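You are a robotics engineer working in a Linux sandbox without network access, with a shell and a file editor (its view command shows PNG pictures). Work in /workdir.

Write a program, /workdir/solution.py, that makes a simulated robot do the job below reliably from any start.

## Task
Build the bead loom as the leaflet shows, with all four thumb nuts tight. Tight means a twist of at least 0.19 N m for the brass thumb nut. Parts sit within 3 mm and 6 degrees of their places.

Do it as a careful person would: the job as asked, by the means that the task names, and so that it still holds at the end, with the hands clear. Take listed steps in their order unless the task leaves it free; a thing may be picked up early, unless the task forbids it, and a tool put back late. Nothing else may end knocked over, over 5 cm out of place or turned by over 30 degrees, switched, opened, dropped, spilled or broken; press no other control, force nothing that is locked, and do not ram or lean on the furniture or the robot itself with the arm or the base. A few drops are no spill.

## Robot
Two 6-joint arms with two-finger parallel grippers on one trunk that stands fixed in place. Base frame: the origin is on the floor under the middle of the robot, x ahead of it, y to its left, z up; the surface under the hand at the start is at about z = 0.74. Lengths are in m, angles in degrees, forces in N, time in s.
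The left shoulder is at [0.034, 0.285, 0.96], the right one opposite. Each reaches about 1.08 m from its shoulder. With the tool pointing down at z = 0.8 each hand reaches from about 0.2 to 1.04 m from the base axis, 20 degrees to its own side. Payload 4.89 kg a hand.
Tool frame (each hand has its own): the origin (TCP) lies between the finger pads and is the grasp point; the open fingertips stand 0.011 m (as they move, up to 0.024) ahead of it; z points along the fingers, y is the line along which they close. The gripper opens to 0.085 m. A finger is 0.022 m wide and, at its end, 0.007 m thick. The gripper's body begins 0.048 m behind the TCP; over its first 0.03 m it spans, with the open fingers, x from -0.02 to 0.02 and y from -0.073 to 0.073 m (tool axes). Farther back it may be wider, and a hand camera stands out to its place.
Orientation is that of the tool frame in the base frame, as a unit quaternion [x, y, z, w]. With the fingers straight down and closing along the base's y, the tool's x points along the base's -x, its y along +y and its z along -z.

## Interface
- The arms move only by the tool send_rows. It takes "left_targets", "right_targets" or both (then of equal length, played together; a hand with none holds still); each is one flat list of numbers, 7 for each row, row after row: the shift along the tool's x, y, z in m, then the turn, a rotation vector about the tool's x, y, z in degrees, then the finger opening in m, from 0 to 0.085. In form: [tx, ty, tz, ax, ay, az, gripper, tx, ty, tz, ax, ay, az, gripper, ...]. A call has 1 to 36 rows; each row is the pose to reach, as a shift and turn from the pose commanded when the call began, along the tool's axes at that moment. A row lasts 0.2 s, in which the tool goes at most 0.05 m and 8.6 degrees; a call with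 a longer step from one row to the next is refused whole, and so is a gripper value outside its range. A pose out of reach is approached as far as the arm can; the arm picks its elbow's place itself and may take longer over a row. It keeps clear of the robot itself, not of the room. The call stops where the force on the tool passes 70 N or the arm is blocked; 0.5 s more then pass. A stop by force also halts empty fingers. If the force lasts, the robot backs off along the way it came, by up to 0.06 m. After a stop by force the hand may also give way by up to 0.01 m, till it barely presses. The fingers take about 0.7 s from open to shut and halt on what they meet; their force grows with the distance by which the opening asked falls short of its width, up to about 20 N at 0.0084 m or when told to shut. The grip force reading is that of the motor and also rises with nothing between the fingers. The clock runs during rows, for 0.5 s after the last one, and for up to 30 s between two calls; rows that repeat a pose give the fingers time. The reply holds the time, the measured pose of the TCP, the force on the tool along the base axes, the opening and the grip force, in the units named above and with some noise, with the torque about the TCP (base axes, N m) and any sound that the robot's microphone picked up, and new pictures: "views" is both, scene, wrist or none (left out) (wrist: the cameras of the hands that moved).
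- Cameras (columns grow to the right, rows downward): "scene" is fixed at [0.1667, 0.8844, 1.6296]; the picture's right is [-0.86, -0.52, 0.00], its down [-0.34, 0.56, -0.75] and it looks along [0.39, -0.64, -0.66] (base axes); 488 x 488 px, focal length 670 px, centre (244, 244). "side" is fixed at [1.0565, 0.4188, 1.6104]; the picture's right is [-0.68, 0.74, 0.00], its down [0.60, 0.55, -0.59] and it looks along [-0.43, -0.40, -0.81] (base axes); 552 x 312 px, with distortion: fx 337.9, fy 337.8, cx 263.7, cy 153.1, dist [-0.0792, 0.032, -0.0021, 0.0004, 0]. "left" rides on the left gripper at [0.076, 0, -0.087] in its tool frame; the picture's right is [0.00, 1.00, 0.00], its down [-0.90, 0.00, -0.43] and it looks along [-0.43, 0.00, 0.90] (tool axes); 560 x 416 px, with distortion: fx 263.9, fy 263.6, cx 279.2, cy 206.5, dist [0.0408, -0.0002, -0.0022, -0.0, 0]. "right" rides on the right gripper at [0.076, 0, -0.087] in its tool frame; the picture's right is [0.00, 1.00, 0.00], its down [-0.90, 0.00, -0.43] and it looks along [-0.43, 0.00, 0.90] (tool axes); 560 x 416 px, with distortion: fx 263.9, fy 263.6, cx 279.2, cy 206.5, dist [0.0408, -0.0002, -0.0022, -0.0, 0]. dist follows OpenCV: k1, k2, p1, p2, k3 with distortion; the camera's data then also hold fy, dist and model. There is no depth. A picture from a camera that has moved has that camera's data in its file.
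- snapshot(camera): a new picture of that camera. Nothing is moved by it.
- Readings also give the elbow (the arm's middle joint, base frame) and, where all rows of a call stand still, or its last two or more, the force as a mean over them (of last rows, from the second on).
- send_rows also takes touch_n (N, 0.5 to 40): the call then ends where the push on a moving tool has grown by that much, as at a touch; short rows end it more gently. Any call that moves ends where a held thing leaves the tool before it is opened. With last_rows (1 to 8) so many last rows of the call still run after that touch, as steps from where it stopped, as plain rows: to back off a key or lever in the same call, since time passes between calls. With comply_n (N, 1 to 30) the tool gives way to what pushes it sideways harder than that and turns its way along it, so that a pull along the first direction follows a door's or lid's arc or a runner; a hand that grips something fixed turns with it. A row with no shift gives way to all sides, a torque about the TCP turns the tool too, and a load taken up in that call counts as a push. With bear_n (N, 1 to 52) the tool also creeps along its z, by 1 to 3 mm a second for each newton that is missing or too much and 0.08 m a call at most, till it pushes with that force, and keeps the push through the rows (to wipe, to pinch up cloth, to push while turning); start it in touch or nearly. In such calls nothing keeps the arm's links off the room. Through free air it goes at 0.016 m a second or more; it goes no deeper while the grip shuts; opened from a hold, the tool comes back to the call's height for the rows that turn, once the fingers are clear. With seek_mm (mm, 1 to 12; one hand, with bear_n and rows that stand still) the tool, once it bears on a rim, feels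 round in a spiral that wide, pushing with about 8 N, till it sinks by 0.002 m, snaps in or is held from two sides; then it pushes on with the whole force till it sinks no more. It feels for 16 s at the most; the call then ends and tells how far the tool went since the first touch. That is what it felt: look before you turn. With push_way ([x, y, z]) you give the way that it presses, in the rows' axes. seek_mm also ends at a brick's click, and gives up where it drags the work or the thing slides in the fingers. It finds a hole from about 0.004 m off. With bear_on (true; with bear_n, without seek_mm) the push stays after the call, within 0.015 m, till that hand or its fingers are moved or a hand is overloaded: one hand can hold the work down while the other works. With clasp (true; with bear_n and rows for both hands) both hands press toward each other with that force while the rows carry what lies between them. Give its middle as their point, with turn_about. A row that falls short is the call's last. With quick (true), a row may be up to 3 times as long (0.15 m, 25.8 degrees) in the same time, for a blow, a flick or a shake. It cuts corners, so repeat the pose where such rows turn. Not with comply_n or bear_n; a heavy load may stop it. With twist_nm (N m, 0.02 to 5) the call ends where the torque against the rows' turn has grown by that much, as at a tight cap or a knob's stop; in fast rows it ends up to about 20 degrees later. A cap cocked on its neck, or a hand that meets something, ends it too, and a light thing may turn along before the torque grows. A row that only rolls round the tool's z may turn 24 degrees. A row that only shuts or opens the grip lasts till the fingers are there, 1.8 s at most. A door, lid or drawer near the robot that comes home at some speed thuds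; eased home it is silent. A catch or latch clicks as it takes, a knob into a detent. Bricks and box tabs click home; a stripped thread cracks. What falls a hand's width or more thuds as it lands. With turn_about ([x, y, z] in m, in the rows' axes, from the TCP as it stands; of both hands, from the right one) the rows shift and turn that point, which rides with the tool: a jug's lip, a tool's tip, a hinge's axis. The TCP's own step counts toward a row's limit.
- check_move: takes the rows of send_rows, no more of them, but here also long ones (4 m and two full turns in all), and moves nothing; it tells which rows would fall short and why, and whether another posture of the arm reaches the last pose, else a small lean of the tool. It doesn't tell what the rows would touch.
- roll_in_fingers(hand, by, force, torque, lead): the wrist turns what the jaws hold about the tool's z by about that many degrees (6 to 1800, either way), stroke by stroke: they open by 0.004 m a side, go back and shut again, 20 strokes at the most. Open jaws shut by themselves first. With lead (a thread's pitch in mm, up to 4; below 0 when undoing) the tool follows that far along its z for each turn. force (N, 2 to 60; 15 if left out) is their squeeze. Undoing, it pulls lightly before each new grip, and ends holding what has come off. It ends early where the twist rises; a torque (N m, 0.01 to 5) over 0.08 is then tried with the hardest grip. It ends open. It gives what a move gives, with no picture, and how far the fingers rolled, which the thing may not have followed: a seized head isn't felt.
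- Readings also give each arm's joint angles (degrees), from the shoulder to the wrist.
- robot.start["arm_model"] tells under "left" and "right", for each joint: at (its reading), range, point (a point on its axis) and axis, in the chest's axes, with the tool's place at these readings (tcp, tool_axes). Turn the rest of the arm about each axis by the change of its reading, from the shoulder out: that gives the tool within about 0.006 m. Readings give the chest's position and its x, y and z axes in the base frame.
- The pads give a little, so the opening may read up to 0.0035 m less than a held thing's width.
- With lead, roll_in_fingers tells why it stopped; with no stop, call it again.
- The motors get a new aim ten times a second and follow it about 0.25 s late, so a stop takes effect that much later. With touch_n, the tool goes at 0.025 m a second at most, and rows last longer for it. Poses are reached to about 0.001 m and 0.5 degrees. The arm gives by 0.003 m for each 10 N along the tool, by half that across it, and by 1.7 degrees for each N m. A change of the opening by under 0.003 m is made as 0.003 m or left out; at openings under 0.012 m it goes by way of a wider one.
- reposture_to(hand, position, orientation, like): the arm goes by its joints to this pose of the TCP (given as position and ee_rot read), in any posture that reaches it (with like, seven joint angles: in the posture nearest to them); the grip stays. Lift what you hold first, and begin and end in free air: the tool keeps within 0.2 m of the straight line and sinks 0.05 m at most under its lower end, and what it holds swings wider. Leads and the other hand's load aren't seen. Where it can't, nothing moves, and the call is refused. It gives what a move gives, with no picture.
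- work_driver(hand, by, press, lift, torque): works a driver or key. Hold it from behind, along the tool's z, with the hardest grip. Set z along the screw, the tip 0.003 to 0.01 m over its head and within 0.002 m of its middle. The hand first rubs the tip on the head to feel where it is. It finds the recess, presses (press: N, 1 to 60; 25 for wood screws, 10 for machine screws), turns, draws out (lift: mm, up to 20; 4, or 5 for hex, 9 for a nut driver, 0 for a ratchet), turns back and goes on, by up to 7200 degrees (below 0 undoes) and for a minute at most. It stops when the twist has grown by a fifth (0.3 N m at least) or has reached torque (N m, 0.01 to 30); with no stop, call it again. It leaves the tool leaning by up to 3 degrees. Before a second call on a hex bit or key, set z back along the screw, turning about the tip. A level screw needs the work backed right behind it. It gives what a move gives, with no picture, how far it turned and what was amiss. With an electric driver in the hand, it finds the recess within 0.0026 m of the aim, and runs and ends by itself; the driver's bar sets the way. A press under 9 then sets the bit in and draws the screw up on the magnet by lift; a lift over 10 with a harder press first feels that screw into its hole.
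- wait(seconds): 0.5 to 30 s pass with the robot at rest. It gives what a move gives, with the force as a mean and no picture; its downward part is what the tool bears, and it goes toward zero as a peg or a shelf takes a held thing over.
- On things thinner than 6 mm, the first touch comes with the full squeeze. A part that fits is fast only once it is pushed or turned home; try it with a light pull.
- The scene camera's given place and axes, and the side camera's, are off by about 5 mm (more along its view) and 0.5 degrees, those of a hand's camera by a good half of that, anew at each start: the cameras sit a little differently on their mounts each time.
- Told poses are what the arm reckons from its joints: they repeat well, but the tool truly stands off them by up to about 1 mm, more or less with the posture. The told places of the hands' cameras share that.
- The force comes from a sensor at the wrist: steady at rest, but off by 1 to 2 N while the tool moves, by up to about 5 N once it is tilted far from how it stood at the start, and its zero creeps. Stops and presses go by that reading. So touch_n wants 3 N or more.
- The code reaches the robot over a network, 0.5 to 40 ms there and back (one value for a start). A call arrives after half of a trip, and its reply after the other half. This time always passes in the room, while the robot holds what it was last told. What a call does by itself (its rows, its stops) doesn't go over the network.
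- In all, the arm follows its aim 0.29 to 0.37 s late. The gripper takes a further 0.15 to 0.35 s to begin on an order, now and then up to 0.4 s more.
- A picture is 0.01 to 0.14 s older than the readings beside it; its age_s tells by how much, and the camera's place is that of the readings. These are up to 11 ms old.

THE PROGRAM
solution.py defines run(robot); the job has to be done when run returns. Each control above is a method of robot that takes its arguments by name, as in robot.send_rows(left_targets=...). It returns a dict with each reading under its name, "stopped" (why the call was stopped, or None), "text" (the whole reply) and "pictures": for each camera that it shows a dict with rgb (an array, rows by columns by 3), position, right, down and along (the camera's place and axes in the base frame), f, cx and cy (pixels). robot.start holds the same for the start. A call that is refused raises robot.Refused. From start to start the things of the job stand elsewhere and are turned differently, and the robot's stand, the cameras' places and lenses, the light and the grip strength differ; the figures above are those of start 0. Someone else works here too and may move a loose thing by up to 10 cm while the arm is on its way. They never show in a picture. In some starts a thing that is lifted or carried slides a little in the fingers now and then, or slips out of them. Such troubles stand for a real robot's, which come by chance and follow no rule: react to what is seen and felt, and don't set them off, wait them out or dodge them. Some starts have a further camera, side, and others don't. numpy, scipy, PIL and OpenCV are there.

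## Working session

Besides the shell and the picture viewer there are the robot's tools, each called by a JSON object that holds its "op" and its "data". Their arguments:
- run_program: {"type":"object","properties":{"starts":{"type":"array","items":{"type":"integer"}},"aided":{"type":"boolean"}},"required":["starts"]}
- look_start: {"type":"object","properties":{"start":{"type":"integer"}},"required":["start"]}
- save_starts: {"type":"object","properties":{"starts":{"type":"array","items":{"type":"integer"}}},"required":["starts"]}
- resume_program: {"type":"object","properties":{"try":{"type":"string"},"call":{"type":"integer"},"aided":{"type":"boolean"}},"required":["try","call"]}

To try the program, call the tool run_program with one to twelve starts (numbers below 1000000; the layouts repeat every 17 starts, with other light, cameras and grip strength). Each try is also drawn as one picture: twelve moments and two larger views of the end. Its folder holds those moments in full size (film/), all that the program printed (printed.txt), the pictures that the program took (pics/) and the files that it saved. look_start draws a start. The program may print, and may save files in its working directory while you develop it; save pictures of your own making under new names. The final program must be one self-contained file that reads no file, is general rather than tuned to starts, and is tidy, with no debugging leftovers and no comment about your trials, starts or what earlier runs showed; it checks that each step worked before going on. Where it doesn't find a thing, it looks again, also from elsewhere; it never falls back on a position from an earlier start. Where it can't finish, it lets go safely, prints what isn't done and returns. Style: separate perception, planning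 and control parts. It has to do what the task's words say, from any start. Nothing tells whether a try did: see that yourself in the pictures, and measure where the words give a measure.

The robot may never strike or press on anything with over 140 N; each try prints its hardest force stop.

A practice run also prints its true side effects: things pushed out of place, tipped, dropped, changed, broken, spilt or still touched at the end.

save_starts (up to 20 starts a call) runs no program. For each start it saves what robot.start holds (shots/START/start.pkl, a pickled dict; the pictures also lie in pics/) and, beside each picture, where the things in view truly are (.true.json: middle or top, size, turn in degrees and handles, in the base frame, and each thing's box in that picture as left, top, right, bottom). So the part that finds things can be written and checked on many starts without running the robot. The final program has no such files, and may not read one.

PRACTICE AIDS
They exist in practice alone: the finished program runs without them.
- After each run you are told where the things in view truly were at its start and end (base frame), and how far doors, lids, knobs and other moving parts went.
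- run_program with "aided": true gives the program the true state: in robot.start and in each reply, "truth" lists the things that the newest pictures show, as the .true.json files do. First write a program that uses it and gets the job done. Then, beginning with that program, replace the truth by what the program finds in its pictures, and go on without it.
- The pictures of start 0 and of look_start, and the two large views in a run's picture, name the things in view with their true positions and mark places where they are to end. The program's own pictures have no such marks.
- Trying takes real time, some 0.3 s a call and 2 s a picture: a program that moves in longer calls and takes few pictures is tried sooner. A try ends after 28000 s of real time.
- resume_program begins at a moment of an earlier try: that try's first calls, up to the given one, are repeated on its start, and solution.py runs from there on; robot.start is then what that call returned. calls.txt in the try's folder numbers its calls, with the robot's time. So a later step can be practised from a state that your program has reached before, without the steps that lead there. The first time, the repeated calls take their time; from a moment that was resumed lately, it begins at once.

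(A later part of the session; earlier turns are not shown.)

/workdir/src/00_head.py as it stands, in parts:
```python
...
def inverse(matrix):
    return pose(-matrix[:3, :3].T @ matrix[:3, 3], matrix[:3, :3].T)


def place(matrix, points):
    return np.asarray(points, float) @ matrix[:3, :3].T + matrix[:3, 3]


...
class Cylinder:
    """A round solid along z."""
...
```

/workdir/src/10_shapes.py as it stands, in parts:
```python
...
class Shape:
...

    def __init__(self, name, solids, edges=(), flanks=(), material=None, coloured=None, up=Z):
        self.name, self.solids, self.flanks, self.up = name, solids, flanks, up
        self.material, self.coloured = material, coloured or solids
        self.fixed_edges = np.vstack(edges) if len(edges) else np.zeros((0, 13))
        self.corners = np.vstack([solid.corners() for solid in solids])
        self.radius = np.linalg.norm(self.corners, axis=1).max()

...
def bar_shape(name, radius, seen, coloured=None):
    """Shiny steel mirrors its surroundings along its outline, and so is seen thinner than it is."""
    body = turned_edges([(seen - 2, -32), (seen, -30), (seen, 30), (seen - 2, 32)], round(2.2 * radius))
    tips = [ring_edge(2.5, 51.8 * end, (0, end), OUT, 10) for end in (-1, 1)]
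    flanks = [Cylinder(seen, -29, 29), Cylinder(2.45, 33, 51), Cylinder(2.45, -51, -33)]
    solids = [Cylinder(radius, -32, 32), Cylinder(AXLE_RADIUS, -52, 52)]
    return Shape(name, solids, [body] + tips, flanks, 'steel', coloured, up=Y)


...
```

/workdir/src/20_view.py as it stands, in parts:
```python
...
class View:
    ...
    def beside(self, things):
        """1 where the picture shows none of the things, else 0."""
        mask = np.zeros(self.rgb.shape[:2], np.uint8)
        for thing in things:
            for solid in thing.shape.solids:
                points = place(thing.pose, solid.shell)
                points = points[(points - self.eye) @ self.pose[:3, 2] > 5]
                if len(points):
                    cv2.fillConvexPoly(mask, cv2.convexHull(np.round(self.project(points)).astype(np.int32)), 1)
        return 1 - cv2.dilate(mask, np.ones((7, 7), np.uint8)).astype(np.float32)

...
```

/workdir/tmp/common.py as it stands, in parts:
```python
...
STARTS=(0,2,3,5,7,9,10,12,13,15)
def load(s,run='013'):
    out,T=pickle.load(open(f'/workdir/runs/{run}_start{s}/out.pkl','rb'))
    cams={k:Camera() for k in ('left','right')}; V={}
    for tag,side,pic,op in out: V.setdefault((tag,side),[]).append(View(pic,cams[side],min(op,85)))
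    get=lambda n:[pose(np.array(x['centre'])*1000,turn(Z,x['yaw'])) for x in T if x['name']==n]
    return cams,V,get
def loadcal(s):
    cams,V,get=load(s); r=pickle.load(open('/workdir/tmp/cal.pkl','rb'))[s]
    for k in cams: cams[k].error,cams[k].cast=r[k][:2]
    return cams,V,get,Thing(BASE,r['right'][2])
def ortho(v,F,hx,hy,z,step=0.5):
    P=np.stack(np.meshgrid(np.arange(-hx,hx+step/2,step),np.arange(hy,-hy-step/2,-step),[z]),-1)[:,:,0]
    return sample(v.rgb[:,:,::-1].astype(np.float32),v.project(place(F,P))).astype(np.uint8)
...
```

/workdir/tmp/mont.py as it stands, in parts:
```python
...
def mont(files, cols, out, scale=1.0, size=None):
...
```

View /workdir/tmp/m.png

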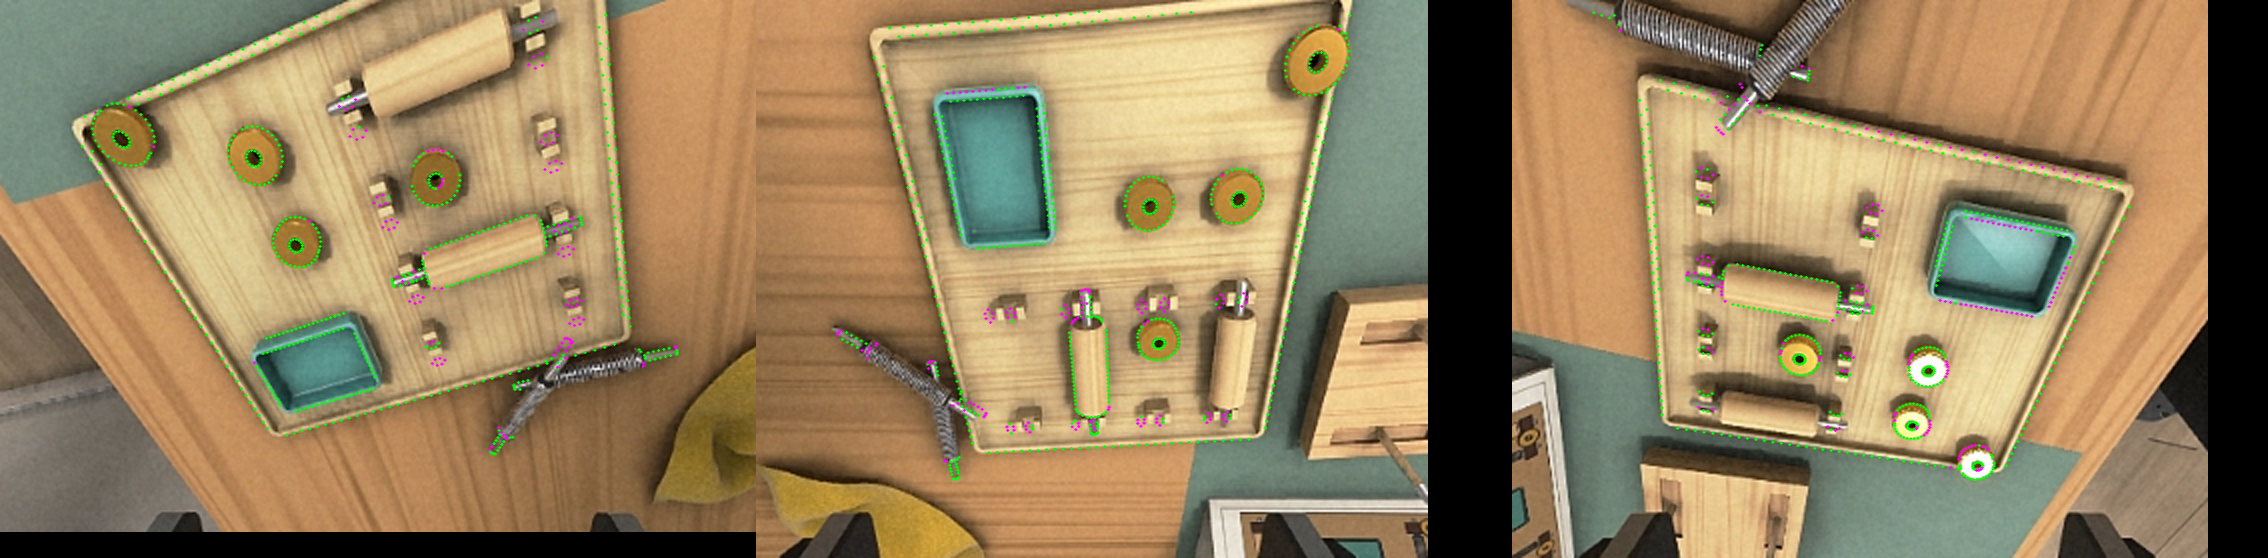

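```bash
cd /workdir; python3 - <<'EOF'
def sub(path, old, new, count=1):
    s=open(path).read(); assert old in s, (path, old); open(path,'w').write(s.replace(old,new,count))
S='src/10_shapes.py'
sub(S,'''material=None, coloured=None, up=Z):
        self.name, self.solids, self.flanks, self.up = name, solids, flanks, up
        self.material, self.coloured = material, coloured or solids
''','''material=None, coloured=None, opaque=None, up=Z):
        self.name, self.solids, self.flanks, self.up = name, solids, flanks, up
        self.material, self.coloured, self.opaque = material, coloured or solids, opaque or solids
''')
sub(S,"'steel', coloured, up=Y)","'steel', coloured, [Cylinder(seen, -32, 32), solids[1]], up=Y)")
sub('src/20_view.py','''            for solid in thing.shape.solids:
                enter, leave''','''            for solid in thing.shape.opaque:
                enter, leave''')
EOF
cat > tmp/a7.py <<'EOF'
exec(open('/workdir/tmp/common.py').read())
WS=pickle.load(open('tmp/worlds.pkl','rb')); ims=[]
for s in STARTS:
    cams,V,get,base=loadcal(s); d=WS[s]; T=[p for b,p in d['trays'] if b][0]
    print(s,[np.round(place(inverse(T),x[:3,3]),1).tolist() for n in ('warp roller','spring bar') for x in get(n) if abs(x[2,3]-762)<1.5])
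    r=pickle.load(open('/workdir/tmp/cal.pkl','rb'))[s]
    for k in cams: cams[k].bias=np.array([0,0,740-r[k][2][2,3]])
    W=V['inspect','right']; im=ortho(W[1],T,135,115,25.5,.75)
    for x,y in itertools.product((8,92),(-66,-22,22,66)):
        for a in (-1,1): cv2.rectangle(im,(int((x-4+135)/.75),int((115-y-a*4.2)/.75)),(int((x+4+135)/.75),int((115-y-a*8.5)/.75)),(255,0,255),1)
    ims.append(im)
mont(ims,5,'/workdir/tmp/m.png')
EOF
python3 tmp/a7.py
```

```text
0 [[49.1, 71.1, 22.0], [48.8, -16.9, 22.0]]
2 [[50.6, 29.4, 22.1]]
3 [[50.4, 72.3, 22.0], [50.7, -15.7, 22.0], [50.0, 28.3, 22.0]]
5 [[50.4, 71.1, 22.1], [50.4, -16.9, 22.1], [50.4, 27.1, 22.1], [50.3, -60.9, 22.1]]
7 [[50.5, -16.3, 22.1], [50.8, 27.7, 22.1]]
9 [[50.4, 70.6, 22.0], [50.0, -17.4, 22.0], [50.2, 26.6, 22.0]]
10 [[50.4, 71.5, 22.1], [49.8, -16.8, 22.1], [50.6, 27.4, 22.1]]
12 [[50.7, 71.5, 22.1], [50.6, -15.7, 22.1]]
13 [[50.6, 72.3, 22.0], [50.3, -16.3, 22.0], [50.4, 28.0, 22.0], [51.0, -59.5, 22.0]]
15 [[49.4, 71.2, 22.0], [49.4, -16.8, 22.0], [49.4, 27.2, 22.0], [49.4, -60.8, 22.0]]
```

View /workdir/tmp/m.png

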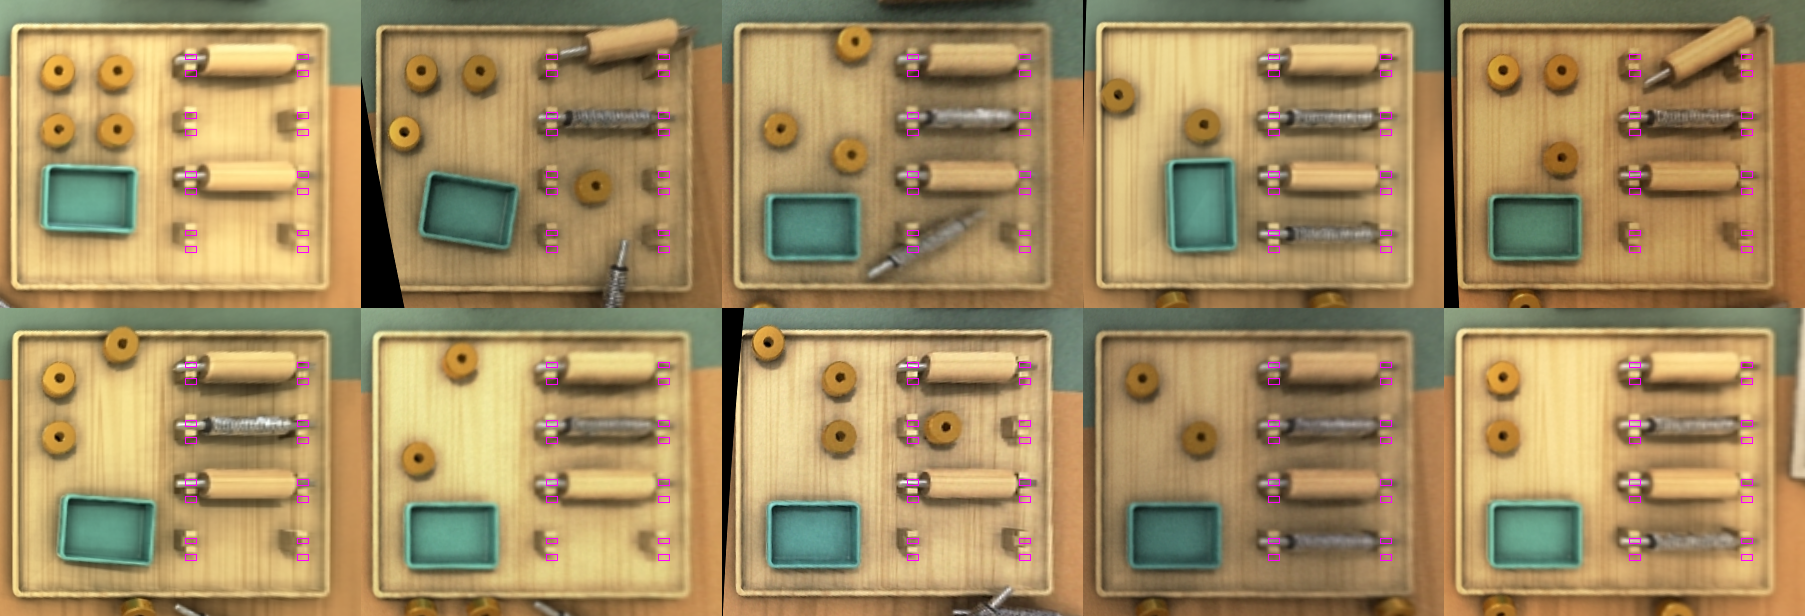

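```bash
cd /workdir; ls; wc -l src/*.py dev/*.py; cat build.sh
```

```text
build.sh
dev
old
pics
runs
shots
solution.py
src
start0
tmp
   147 src/00_head.py
   269 src/10_shapes.py
   309 src/20_view.py
   243 src/30_search.py
   121 src/35_world.py
    84 src/40_reach.py
   243 src/45_plan.py
    85 src/50_arm.py
   403 src/60_build.py
    21 dev/e1.py
    33 dev/e2.py
    35 dev/e3.py
    70 dev/e4.py
    21 dev/e5.py
    46 dev/e6.py
    17 dev/e7.py
    24 dev/e8.py
    38 dev/lib.py
    87 dev/log.py
  2296 total
#!/bin/bash
cat /workdir/src/*.py "$@" > /workdir/solution.py
```

```bash
cd /workdir; cat src/0*.py src/10_shapes.py
```

```text
"""Builds the bead loom: cheeks, dish, spring bars, rollers, keepers and four tight thumb nuts.

Lengths are in millimetres and angles in degrees, except at the robot's own interface.
A pose is a 4 x 4 matrix that takes points from a thing's own frame to the base frame.
"""
import collections
import functools
import itertools
import math

import cv2
import numpy as np
from scipy import ndimage
from scipy.spatial import cKDTree
from scipy.spatial.transform import Rotation

X, Y, Z = np.eye(3)


# ============================================================================ geometry

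def pose(position=(0, 0, 0), rotation=None):
    matrix = np.eye(4)
    matrix[:3, 3] = position
    if rotation is not None:
        matrix[:3, :3] = rotation
    return matrix


def turn(axis, degrees):
    return Rotation.from_rotvec(np.asarray(axis, float) * math.radians(degrees)).as_matrix()


def inverse(matrix):
    return pose(-matrix[:3, :3].T @ matrix[:3, 3], matrix[:3, :3].T)


def place(matrix, points):
    return np.asarray(points, float) @ matrix[:3, :3].T + matrix[:3, 3]


def unit(vectors):
    vectors = np.asarray(vectors, float)
    return vectors / np.maximum(np.linalg.norm(vectors, axis=-1, keepdims=True), 1e-12)


def heading(vector):
    return math.degrees(math.atan2(vector[1], vector[0]))


def wrap(degrees, period=360.0):
    return (degrees + period / 2) % period - period / 2


def angle_between(a, b):
    return math.degrees(math.acos(np.clip(np.dot(unit(a), unit(b)), -1, 1)))


def twist_pose(twist):
    """The small motion that six numbers give: a shift, then a rotation vector in radians."""
    return pose(twist[:3], Rotation.from_rotvec(twist[3:]).as_matrix())


def pose_twist(matrix):
    return np.r_[matrix[:3, 3], Rotation.from_matrix(matrix[:3, :3]).as_rotvec()]


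def gap_between(start, end):
    """The distance and the angle from one pose to another."""
    twist = pose_twist(inverse(start) @ end)
    return np.linalg.norm(twist[:3]), math.degrees(np.linalg.norm(twist[3:]))


def shifted(matrix, shift):
    return pose(shift) @ matrix


def lifted(matrix, height):
    return shifted(matrix, height * Z)


def align(a, b):
    """The least rotation that takes direction a to direction b."""
    axis = np.cross(unit(a), unit(b))
    if np.linalg.norm(axis) < 1e-9:
        axis = np.cross(a, X if abs(unit(a)[0]) < 0.9 else Y)
    return turn(unit(axis), angle_between(a, b))


class Box:
    def __init__(self, low, high):
        self.low, self.high = np.minimum(low, high).astype(float), np.maximum(low, high).astype(float)

    def span(self, eye, rays):
        """Where eye + t * ray enters and leaves the solid."""
        rays = np.where(np.abs(rays) < 1e-9, 1e-9, rays)
        a, b = (self.low - eye) / rays, (self.high - eye) / rays
        return np.minimum(a, b).max(1), np.maximum(a, b).min(1)

    def distance(self, points):
        """Distance to the solid; below zero inside it."""
        out = np.maximum(self.low - points, points - self.high)
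        return np.linalg.norm(np.maximum(out, 0), axis=1) + np.minimum(out.max(1), 0)

    def corners(self):
        return np.array(list(itertools.product(*zip(self.low, self.high))))

    def shell(self):
        """Points all over the faces, closer together on a small box."""
        step = np.clip((self.high - self.low).max() / 11, 3, 12)
        axes = [np.linspace(low, high, 1 + math.ceil((high - low) / step)) for low, high in zip(self.low, self.high)]
        points = np.stack(np.meshgrid(*axes), -1).reshape(-1, 3)
        return points[self.distance(points) > -0.01]


class Cylinder:
    """A round solid along z."""

    def __init__(self, radius, low, high, at=(0, 0)):
        self.radius, self.low, self.high, self.at = radius, low, high, np.array(at, float)

    def span(self, eye, rays):
        rays = np.where(np.abs(rays) < 1e-6, 1e-6, rays)
        flat, start = rays[:, :2], eye[..., :2] - self.at
        a, b = (flat ** 2).sum(1), (flat * start).sum(1)
        root = b * b - a * ((start ** 2).sum(-1) - self.radius ** 2)
        half = np.sqrt(np.maximum(root, 0))
        c, d = (self.low - eye[..., 2]) / rays[:, 2], (self.high - eye[..., 2]) / rays[:, 2]
        enter = np.maximum((-b - half) / a, np.minimum(c, d))
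        leave = np.minimum((-b + half) / a, np.maximum(c, d))
        return np.where(root > 0, enter, np.inf), leave

    def distance(self, points):
        out = np.c_[np.linalg.norm(points[:, :2] - self.at, axis=1) - self.radius,
                    np.maximum(self.low - points[:, 2], points[:, 2] - self.high)]
        return np.linalg.norm(np.maximum(out, 0), axis=1) + np.minimum(out.max(1), 0)

    def corners(self, rings=2):
        rim = np.linspace(0, 2 * np.pi, 16, endpoint=False)
        ring = self.at + self.radius * np.c_[np.cos(rim), np.sin(rim)]
        return np.vstack([np.c_[ring, np.full(16, z)] for z in np.linspace(self.low, self.high, rings)])

    def shell(self):
        return self.corners(1 + math.ceil((self.high - self.low) / 5))


# ============================================================================ the things and their shapes
# An edge sample is a row: point, tangent, the normals of the two faces that meet there, and
# a flag for the rim of a hollow, which is darker inside than outside.

def straight_edge(start, end, normal, other_normal, step, hollow=False):
    start, end = np.asarray(start, float), np.asarray(end, float)
    length = np.linalg.norm(end - start)
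    count = max(1, round((length - 2) / step))
    along = 1 + (np.arange(count) + 0.5) / count * (length - 2)
    rest = np.r_[unit(end - start), unit(normal), unit(other_normal), hollow]
    return np.c_[start + along[:, None] * rest[:3], np.tile(rest, (count, 1))]


def ring_edge(radius, z, normal, other_normal, count, hollow=False):
    """A circle round z; each normal is given as (outward, up)."""
    angle = (np.arange(count) + 0.5) * 2 * np.pi / count
    out = np.c_[np.cos(angle), np.sin(angle), np.zeros(count)]
    normals = [unit(n[0] * out + n[1] * Z) for n in (normal, other_normal)]
    return np.c_[radius * out + z * Z, np.cross(Z, out), normals[0], normals[1], np.full(count, hollow)]


def frame_edges(half_x, half_y, z, normal, other_normal, step, at=(0, 0), corner=0.0, hollow=False):
    """A level rectangle without its corners; each normal is given as (outward, up)."""
    middle, edges = np.array([at[0], at[1], z], float), []
    for out, along, far, long in ((X, Y, half_x, half_y), (Y, X, half_y, half_x)):
        for side in (out, -out):
            normals = [n[0] * side + n[1] * Z for n in (normal, other_normal)]
            ends = [middle + far * side + sign * (long - corner) * along for sign in (-1, 1)]
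            edges.append(straight_edge(*ends, *normals, step, hollow))
    return np.vstack(edges)


def upright_edges(half_x, half_y, low, high, step, at=(0, 0)):
    return np.vstack([straight_edge((at[0] + a * half_x, at[1] + b * half_y, low),
                                    (at[0] + a * half_x, at[1] + b * half_y, high), a * X, b * Y, step)
                      for a, b in itertools.product((-1, 1), repeat=2)])


def turned_edges(profile, count):
    """The circles of a turned part whose (radius, z) outline runs from its foot to its top."""
    steps = np.diff(profile, axis=0)
    normals = [(0, -1)] + [(dz, -dr) for dr, dz in steps] + [(0, 1)]
    return np.vstack([ring_edge(*point, below, above, count)
                      for point, below, above in zip(profile, normals, normals[1:])])


def flank_edges(cylinder, eye, step=3.0):
    """The two lines that bound a cylinder as seen from a point."""
    toward = np.r_[eye[:2] - cylinder.at, 0]
    spread = math.degrees(math.acos(min(1.0, cylinder.radius / max(np.linalg.norm(toward), 1e-6))))
    edges = []
    for side in (-1, 1):
        out = turn(Z, side * spread) @ unit(toward)
        foot = np.r_[cylinder.at, 0] + cylinder.radius * out
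        facing = np.cross(out, Z) * side
        edges.append(straight_edge(foot + cylinder.low * Z, foot + cylinder.high * Z,
                                   out + facing, out - facing, step))
    return np.vstack(edges)


class Shape:
    """What a kind of thing looks like: solids that hide and block, and edges that show."""

    def __init__(self, name, solids, edges=(), flanks=(), material=None, coloured=None, opaque=None, up=Z):
        self.name, self.solids, self.flanks, self.up = name, solids, flanks, up
        self.material, self.coloured, self.opaque = material, coloured or solids, opaque or solids
        self.fixed_edges = np.vstack(edges) if len(edges) else np.zeros((0, 13))
        self.corners = np.vstack([solid.corners() for solid in solids])
        self.radius = np.linalg.norm(self.corners, axis=1).max()

    def edges(self, eye):
        return np.vstack([self.fixed_edges] + [flank_edges(flank, eye) for flank in self.flanks])

    def distance(self, points):
        return np.min([solid.distance(points) for solid in self.solids], axis=0)

    def filling(self, step):
        """Points spread evenly through the solids."""
        axes = [np.linspace(low + 1, high - 1, max(2, round((high - low) / step)))
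                for low, high in zip(self.corners.min(0), self.corners.max(0))]
        points = np.stack(np.meshgrid(*axes), -1).reshape(-1, 3)
        return points[self.distance(points) < 0]


class Thing:
    def __init__(self, shape, where):
        self.shape, self.pose = shape, where

    @property
    def position(self):
        return self.pose[:3, 3]

    @property
    def tilt(self):
        """The angle from the way up that it has in the loom."""
        return angle_between(self.pose[:3, :3] @ self.shape.up, Z)

    def distance(self, points):
        return self.shape.distance(place(inverse(self.pose), points))


UP, DOWN, OUT, IN = (0, 1), (0, -1), (1, 0), (-1, 0)

BASE_TOP, POCKET_FLOOR, RECESS_FLOOR, STUD_TOP = 23.0, 19.0, 19.0, 86.0
STUDS = [(x, y) for x in (-105.0, 105.0) for y in (-40.0, 40.0)]
NOTCH_OFFSET, NOTCH_DEPTH, AXLE_RADIUS = 19.0, 12.0, 3.0
TRAY_FLOOR, TRAY_RIM = 6.0, 13.0


def base_shape():
    edges = [frame_edges(150, 60, BASE_TOP, UP, OUT, 6),
             frame_edges(36, 26, BASE_TOP, UP, IN, 4, hollow=True)]
    edges += [frame_edges(32.6, 7.6, BASE_TOP, UP, IN, 3.5, at=stud, hollow=True) for stud in STUDS]
    solids = [Box((-150, -60, 0), (150, 60, BASE_TOP))] + [Cylinder(3, BASE_TOP, STUD_TOP, at) for at in STUDS]
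    return Shape('loom base', solids, edges, [Cylinder(3, STUD_TOP - 14, STUD_TOP - 2, at) for at in STUDS])


def cheek_shape():
    floor, inner, outer = 23 - NOTCH_DEPTH, NOTCH_OFFSET - 3.4, NOTCH_OFFSET + 3.4
    edges = [frame_edges(30.5, 5.5, -23, DOWN, (1, -1), 3), frame_edges(32, 7, -21.5, (1, -1), OUT, 3),
             upright_edges(32, 7, -21.5, 22.4, 3)]
    edges += [ring_edge(3.3, 23 * up, (0, up), IN, 14, hollow=True) for up in (-1, 1)]
    for a, b in itertools.product((-1, 1), repeat=2):
        for start, end in ((0, inner - 1.5), (outer + 1.5, 32)):
            edges.append(straight_edge((a * start, b * 7, 22.4), (a * end, b * 7, 22.4), b * Y, b * Y + Z, 2.5))
            edges.append(straight_edge((a * start, b * 6.4, 23), (a * end, b * 6.4, 23), Z, b * Y + Z, 2.5))
        edges.append(straight_edge((a * inner, b * 7, floor), (a * outer, b * 7, floor), Z, b * Y, 2.5))
        wall, facing = a * (NOTCH_OFFSET + b * 3.4), -a * b * X
        edges += [straight_edge((wall, y, floor), (wall, y, 21.5), facing, y * Y, 2.5) for y in (-7, 7)]
        edges.append(straight_edge((wall, -6.4, 21.5), (wall, 6.4, 21.5), facing, facing + Z, 2.5))
        lip = wall + a * b * 1.5
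        edges.append(straight_edge((lip, -6.4, 23), (lip, 6.4, 23), Z, facing + Z, 2.5))
    for a in (-1, 1):
        edges.append(straight_edge((a * 32, -6.4, 22.4), (a * 32, 6.4, 22.4), a * X, a * X + Z, 2.5))
        edges.append(straight_edge((a * 31.4, -6.4, 23), (a * 31.4, 6.4, 23), Z, a * X + Z, 2.5))
    solids = [Box((-32, -7, -23), (32, 7, floor)), Box((-inner, -7, floor), (inner, 7, 23))]
    solids += [Box((a * outer, -7, floor), (a * 32, 7, 23)) for a in (-1, 1)]
    return Shape('cheek', solids, edges, material='red wood', coloured=[Box((-32, -7, -23), (32, 7, 23))])


def keeper_shape():
    edges = [frame_edges(32, 7, -2.5, DOWN, OUT, 2.5), upright_edges(32, 7, -2.5, 5.5, 2.5)]
    edges += [ring_edge(3.3, z, (0, np.sign(z)), IN, 14, hollow=True) for z in (-2.5, 7.5)]
    solids = [Box((-32, -7, -2.5), (32, 7, 7.5))]
    for a in (-1, 1):
        edges.append(straight_edge((-32, a * 7, 5.5), (32, a * 7, 5.5), a * Y, a * Y + Z, 2.5))
        edges.append(straight_edge((-32, a * 5, 7.5), (32, a * 5, 7.5), Z, a * Y + Z, 2.5))
        edges.append(straight_edge((a * 32, -5, 7.5), (a * 32, 5, 7.5), Z, a * X, 2.0))
        edges.append(frame_edges(2.4, 6.5, -7.5, DOWN, OUT, 2.5, at=(a * NOTCH_OFFSET, 0)))
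        edges.append(upright_edges(3, 6.8, -6.5, -2.5, 2.5, at=(a * NOTCH_OFFSET, 0)))
        solids.append(Box((a * NOTCH_OFFSET - 3, -6.8, -7.5), (a * NOTCH_OFFSET + 3, 6.8, -2.5)))
    return Shape('keeper', solids, edges, material='dark wood')


def nut_shape():
    edges = [turned_edges([(11.4, -3), (12.2, -2.2), (12.2, 6.2), (11.4, 7)], 30),
             ring_edge(6.0, -7, DOWN, OUT, 14)]
    edges += [ring_edge(3.55, 7 * up, (0, up), IN, 14, hollow=True) for up in (-1, 1)]
    return Shape('nut', [Cylinder(12.2, -3, 7), Cylinder(6.0, -7, -3)], edges, [Cylinder(12.2, -2.5, 6.5)], 'brass')


def bar_shape(name, radius, seen, coloured=None):
    """Shiny steel mirrors its surroundings along its outline, and so is seen thinner than it is."""
    body = turned_edges([(seen - 2, -32), (seen, -30), (seen, 30), (seen - 2, 32)], round(2.2 * radius))
    tips = [ring_edge(2.5, 51.8 * end, (0, end), OUT, 10) for end in (-1, 1)]
    flanks = [Cylinder(seen, -29, 29), Cylinder(2.45, 33, 51), Cylinder(2.45, -51, -33)]
    solids = [Cylinder(radius, -32, 32), Cylinder(AXLE_RADIUS, -52, 52)]
    return Shape(name, solids, [body] + tips, flanks, 'steel', coloured, [Cylinder(seen, -32, 32), solids[1]], up=Y)


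def dish_shape():
    edges = [frame_edges(35, 25, 8, UP, OUT, 3, corner=5), frame_edges(32, 22, 8.7, UP, IN, 3, corner=3, hollow=True),
             frame_edges(34, 24, -6.8, DOWN, OUT, 3, corner=5)]
    solids = [Box((-35, -25, -9), (35, 25, -6))]
    for a in (-1, 1):
        solids += [Box((a * 32, -25, -9), (a * 35, 25, 9)), Box((-35, a * 22, -9), (35, a * 25, 9))]
    return Shape('dish', solids, edges, material='teal', coloured=[Box((-35, -25, -9), (35, 25, 9))])


def tray_shape(cradles=()):
    half_x, half_y = 125, 105
    edges = [frame_edges(half_x - 0.5, half_y - 0.5, TRAY_RIM - 0.8, UP, OUT, 6, corner=6),
             frame_edges(half_x - 3.7, half_y - 3.7, TRAY_RIM - 0.8, UP, IN, 6, corner=6, hollow=True)]
    solids = [Box((-half_x, -half_y, 0), (half_x, half_y, TRAY_FLOOR))]
    for a in (-1, 1):
        solids += [Box((a * (half_x - 4), -half_y, 0), (a * half_x, half_y, TRAY_RIM)),
                   Box((-half_x, a * (half_y - 4), 0), (half_x, a * half_y, TRAY_RIM))]
    for x, y in cradles:
        solids.append(Box((x - 4, y - 8.5, 0), (x + 4, y + 8.5, 19)))
        for a in (-1, 1):
            solids.append(Box((x - 4, y + a * 4.2, 19), (x + 4, y + a * 8.5, 25.5)))
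            edges.append(frame_edges(4, 2.15, 25.5, UP, OUT, 3, at=(x, y + a * 6.35)))
    return Shape('tray', solids, edges)


BASE, CHEEK, KEEPER, NUT, DISH = base_shape(), cheek_shape(), keeper_shape(), nut_shape(), dish_shape()
ROLLER = bar_shape('roller', 11.0, 11.0, [Cylinder(AXLE_RADIUS, 34, 52), Cylinder(AXLE_RADIUS, -52, -34)])
SPRING = bar_shape('spring bar', 7.0, 6.3)
BARS = (ROLLER, SPRING)
PLAIN_TRAY, BAR_TRAY = tray_shape(), tray_shape(list(itertools.product((8, 92), (-66, -22, 22, 66))))
LEAFLET = Shape('leaflet', [Box((0, -212, 0), (260, 212, 300))])
LEAFLET_LEAN = 31.0
TABLE = Shape('table', [Box((-2000, -2000, -100), (2000, 2000, 0))])


class Seat:
    """A part's place in the base's frame, and how far above it the part meets what guides it in."""

    def __init__(self, shape, position, entry):
        self.shape, self.pose, self.entry = shape, pose(position, align(shape.up, Z)), entry


CHEEK_TOP = POCKET_FLOOR + 46
AXLE_HEIGHT, KEEPER_TOP = CHEEK_TOP - NOTCH_DEPTH + AXLE_RADIUS, CHEEK_TOP + 10
SEATS = (  # in the leaflet's order
    [Seat(CHEEK, (*stud, CHEEK_TOP - 23), STUD_TOP - POCKET_FLOOR) for stud in STUDS]
    + [Seat(DISH, (0, 0, RECESS_FLOOR + 9), BASE_TOP - RECESS_FLOOR)]
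    + [Seat(SPRING, (end * (105 - NOTCH_OFFSET), 0, AXLE_HEIGHT), 16) for end in (-1, 1)]
    + [Seat(ROLLER, (end * (105 + NOTCH_OFFSET), 0, AXLE_HEIGHT), 20) for end in (-1, 1)]
    + [Seat(KEEPER, (*stud, KEEPER_TOP - 7.5), STUD_TOP - CHEEK_TOP) for stud in STUDS]
    + [Seat(NUT, (*stud, KEEPER_TOP + 7), STUD_TOP - KEEPER_TOP) for stud in STUDS])


# The hand, in its tool frame.

CAMERA_MOUNT = pose((76.3, -0.1, -86.65), turn(Y, -25.49) @ turn(Z, 90))
FULLY_OPEN = 85.0


def fingertip(opening):
    """How far the fingertips stand ahead of the TCP; they swing forward as they close."""
    link, lever = 58.8, 37.6
    return 10.7 + math.sqrt(link ** 2 - (lever - (FULLY_OPEN - opening) / 2) ** 2) - math.sqrt(link ** 2 - lever ** 2)


@functools.lru_cache(200)
def hand_shape(opening):
    tip, gap = fingertip(opening), opening / 2
    solids = [Box((-20, -45, -140), (20, 45, -55))]
    for a in (-1, 1):
        solids += [Box((-11, a * gap, tip - 37.5), (11, a * (gap + 6.6), tip - 3)),
                   Box((-8, a * gap, tip - 6), (8, a * (gap + 6.6), tip)),
                   Box((-8, a * (gap + 6.6), tip - 40), (8, a * (gap + 13.5), tip - 6)),
                   Box((-14, a * (gap + 0.5), tip - 60), (14, a * (gap + 20), tip - 37)),
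                   Box((-20, a * (0.75 * gap + 1), tip - 110), (20, a * (gap + 31), tip - 46)),
                   Box((-20, a * (gap + 31), tip - 110), (20, a * (gap + 48), tip - 58))]
    return Shape('hand', solids)


@functools.cache
def hand_points(opening):
    """Points all over the hand, with its camera and wrist."""
    behind = [Box((-40, -40, -290), (40, 40, -78)), Box((40, -46, -125), (100, 46, -74))]
    return np.vstack([solid.shell for solid in hand_shape(opening).solids + behind])


def pads_shape(opening):
    """The edges of the finger pads that the hand's own camera sees."""
    tip, gap, edges = fingertip(opening), opening / 2, []
    for a in (-1, 1):
        edges += [straight_edge((-11, a * gap, tip - 30), (-11, a * gap, tip - 5), -X, -a * Y, 2),
                  straight_edge((-6, a * gap, tip), (6, a * gap, tip), Z, -a * Y, 2),
                  straight_edge((11, a * (gap + 6.55), tip - 36), (11, a * (gap + 6.55), tip - 5), X, a * Y, 2.5),
                  straight_edge((11, a * (gap + 1.45), tip - 36), (11, a * (gap + 1.45), tip - 5), X, X, 2.5),
                  straight_edge((11, a * (gap + 1), tip - 37.4), (11, a * (gap + 7), tip - 37.4), X, -Z, 1.2),
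                  straight_edge((10.1, a * (gap + 0.3), tip - 2.1), (10.1, a * (gap + 6.6), tip - 2.1), X, Z, 1.0)]
    return Shape('pads', [Box((-1, -1, 100), (1, 1, 101))], edges)
```

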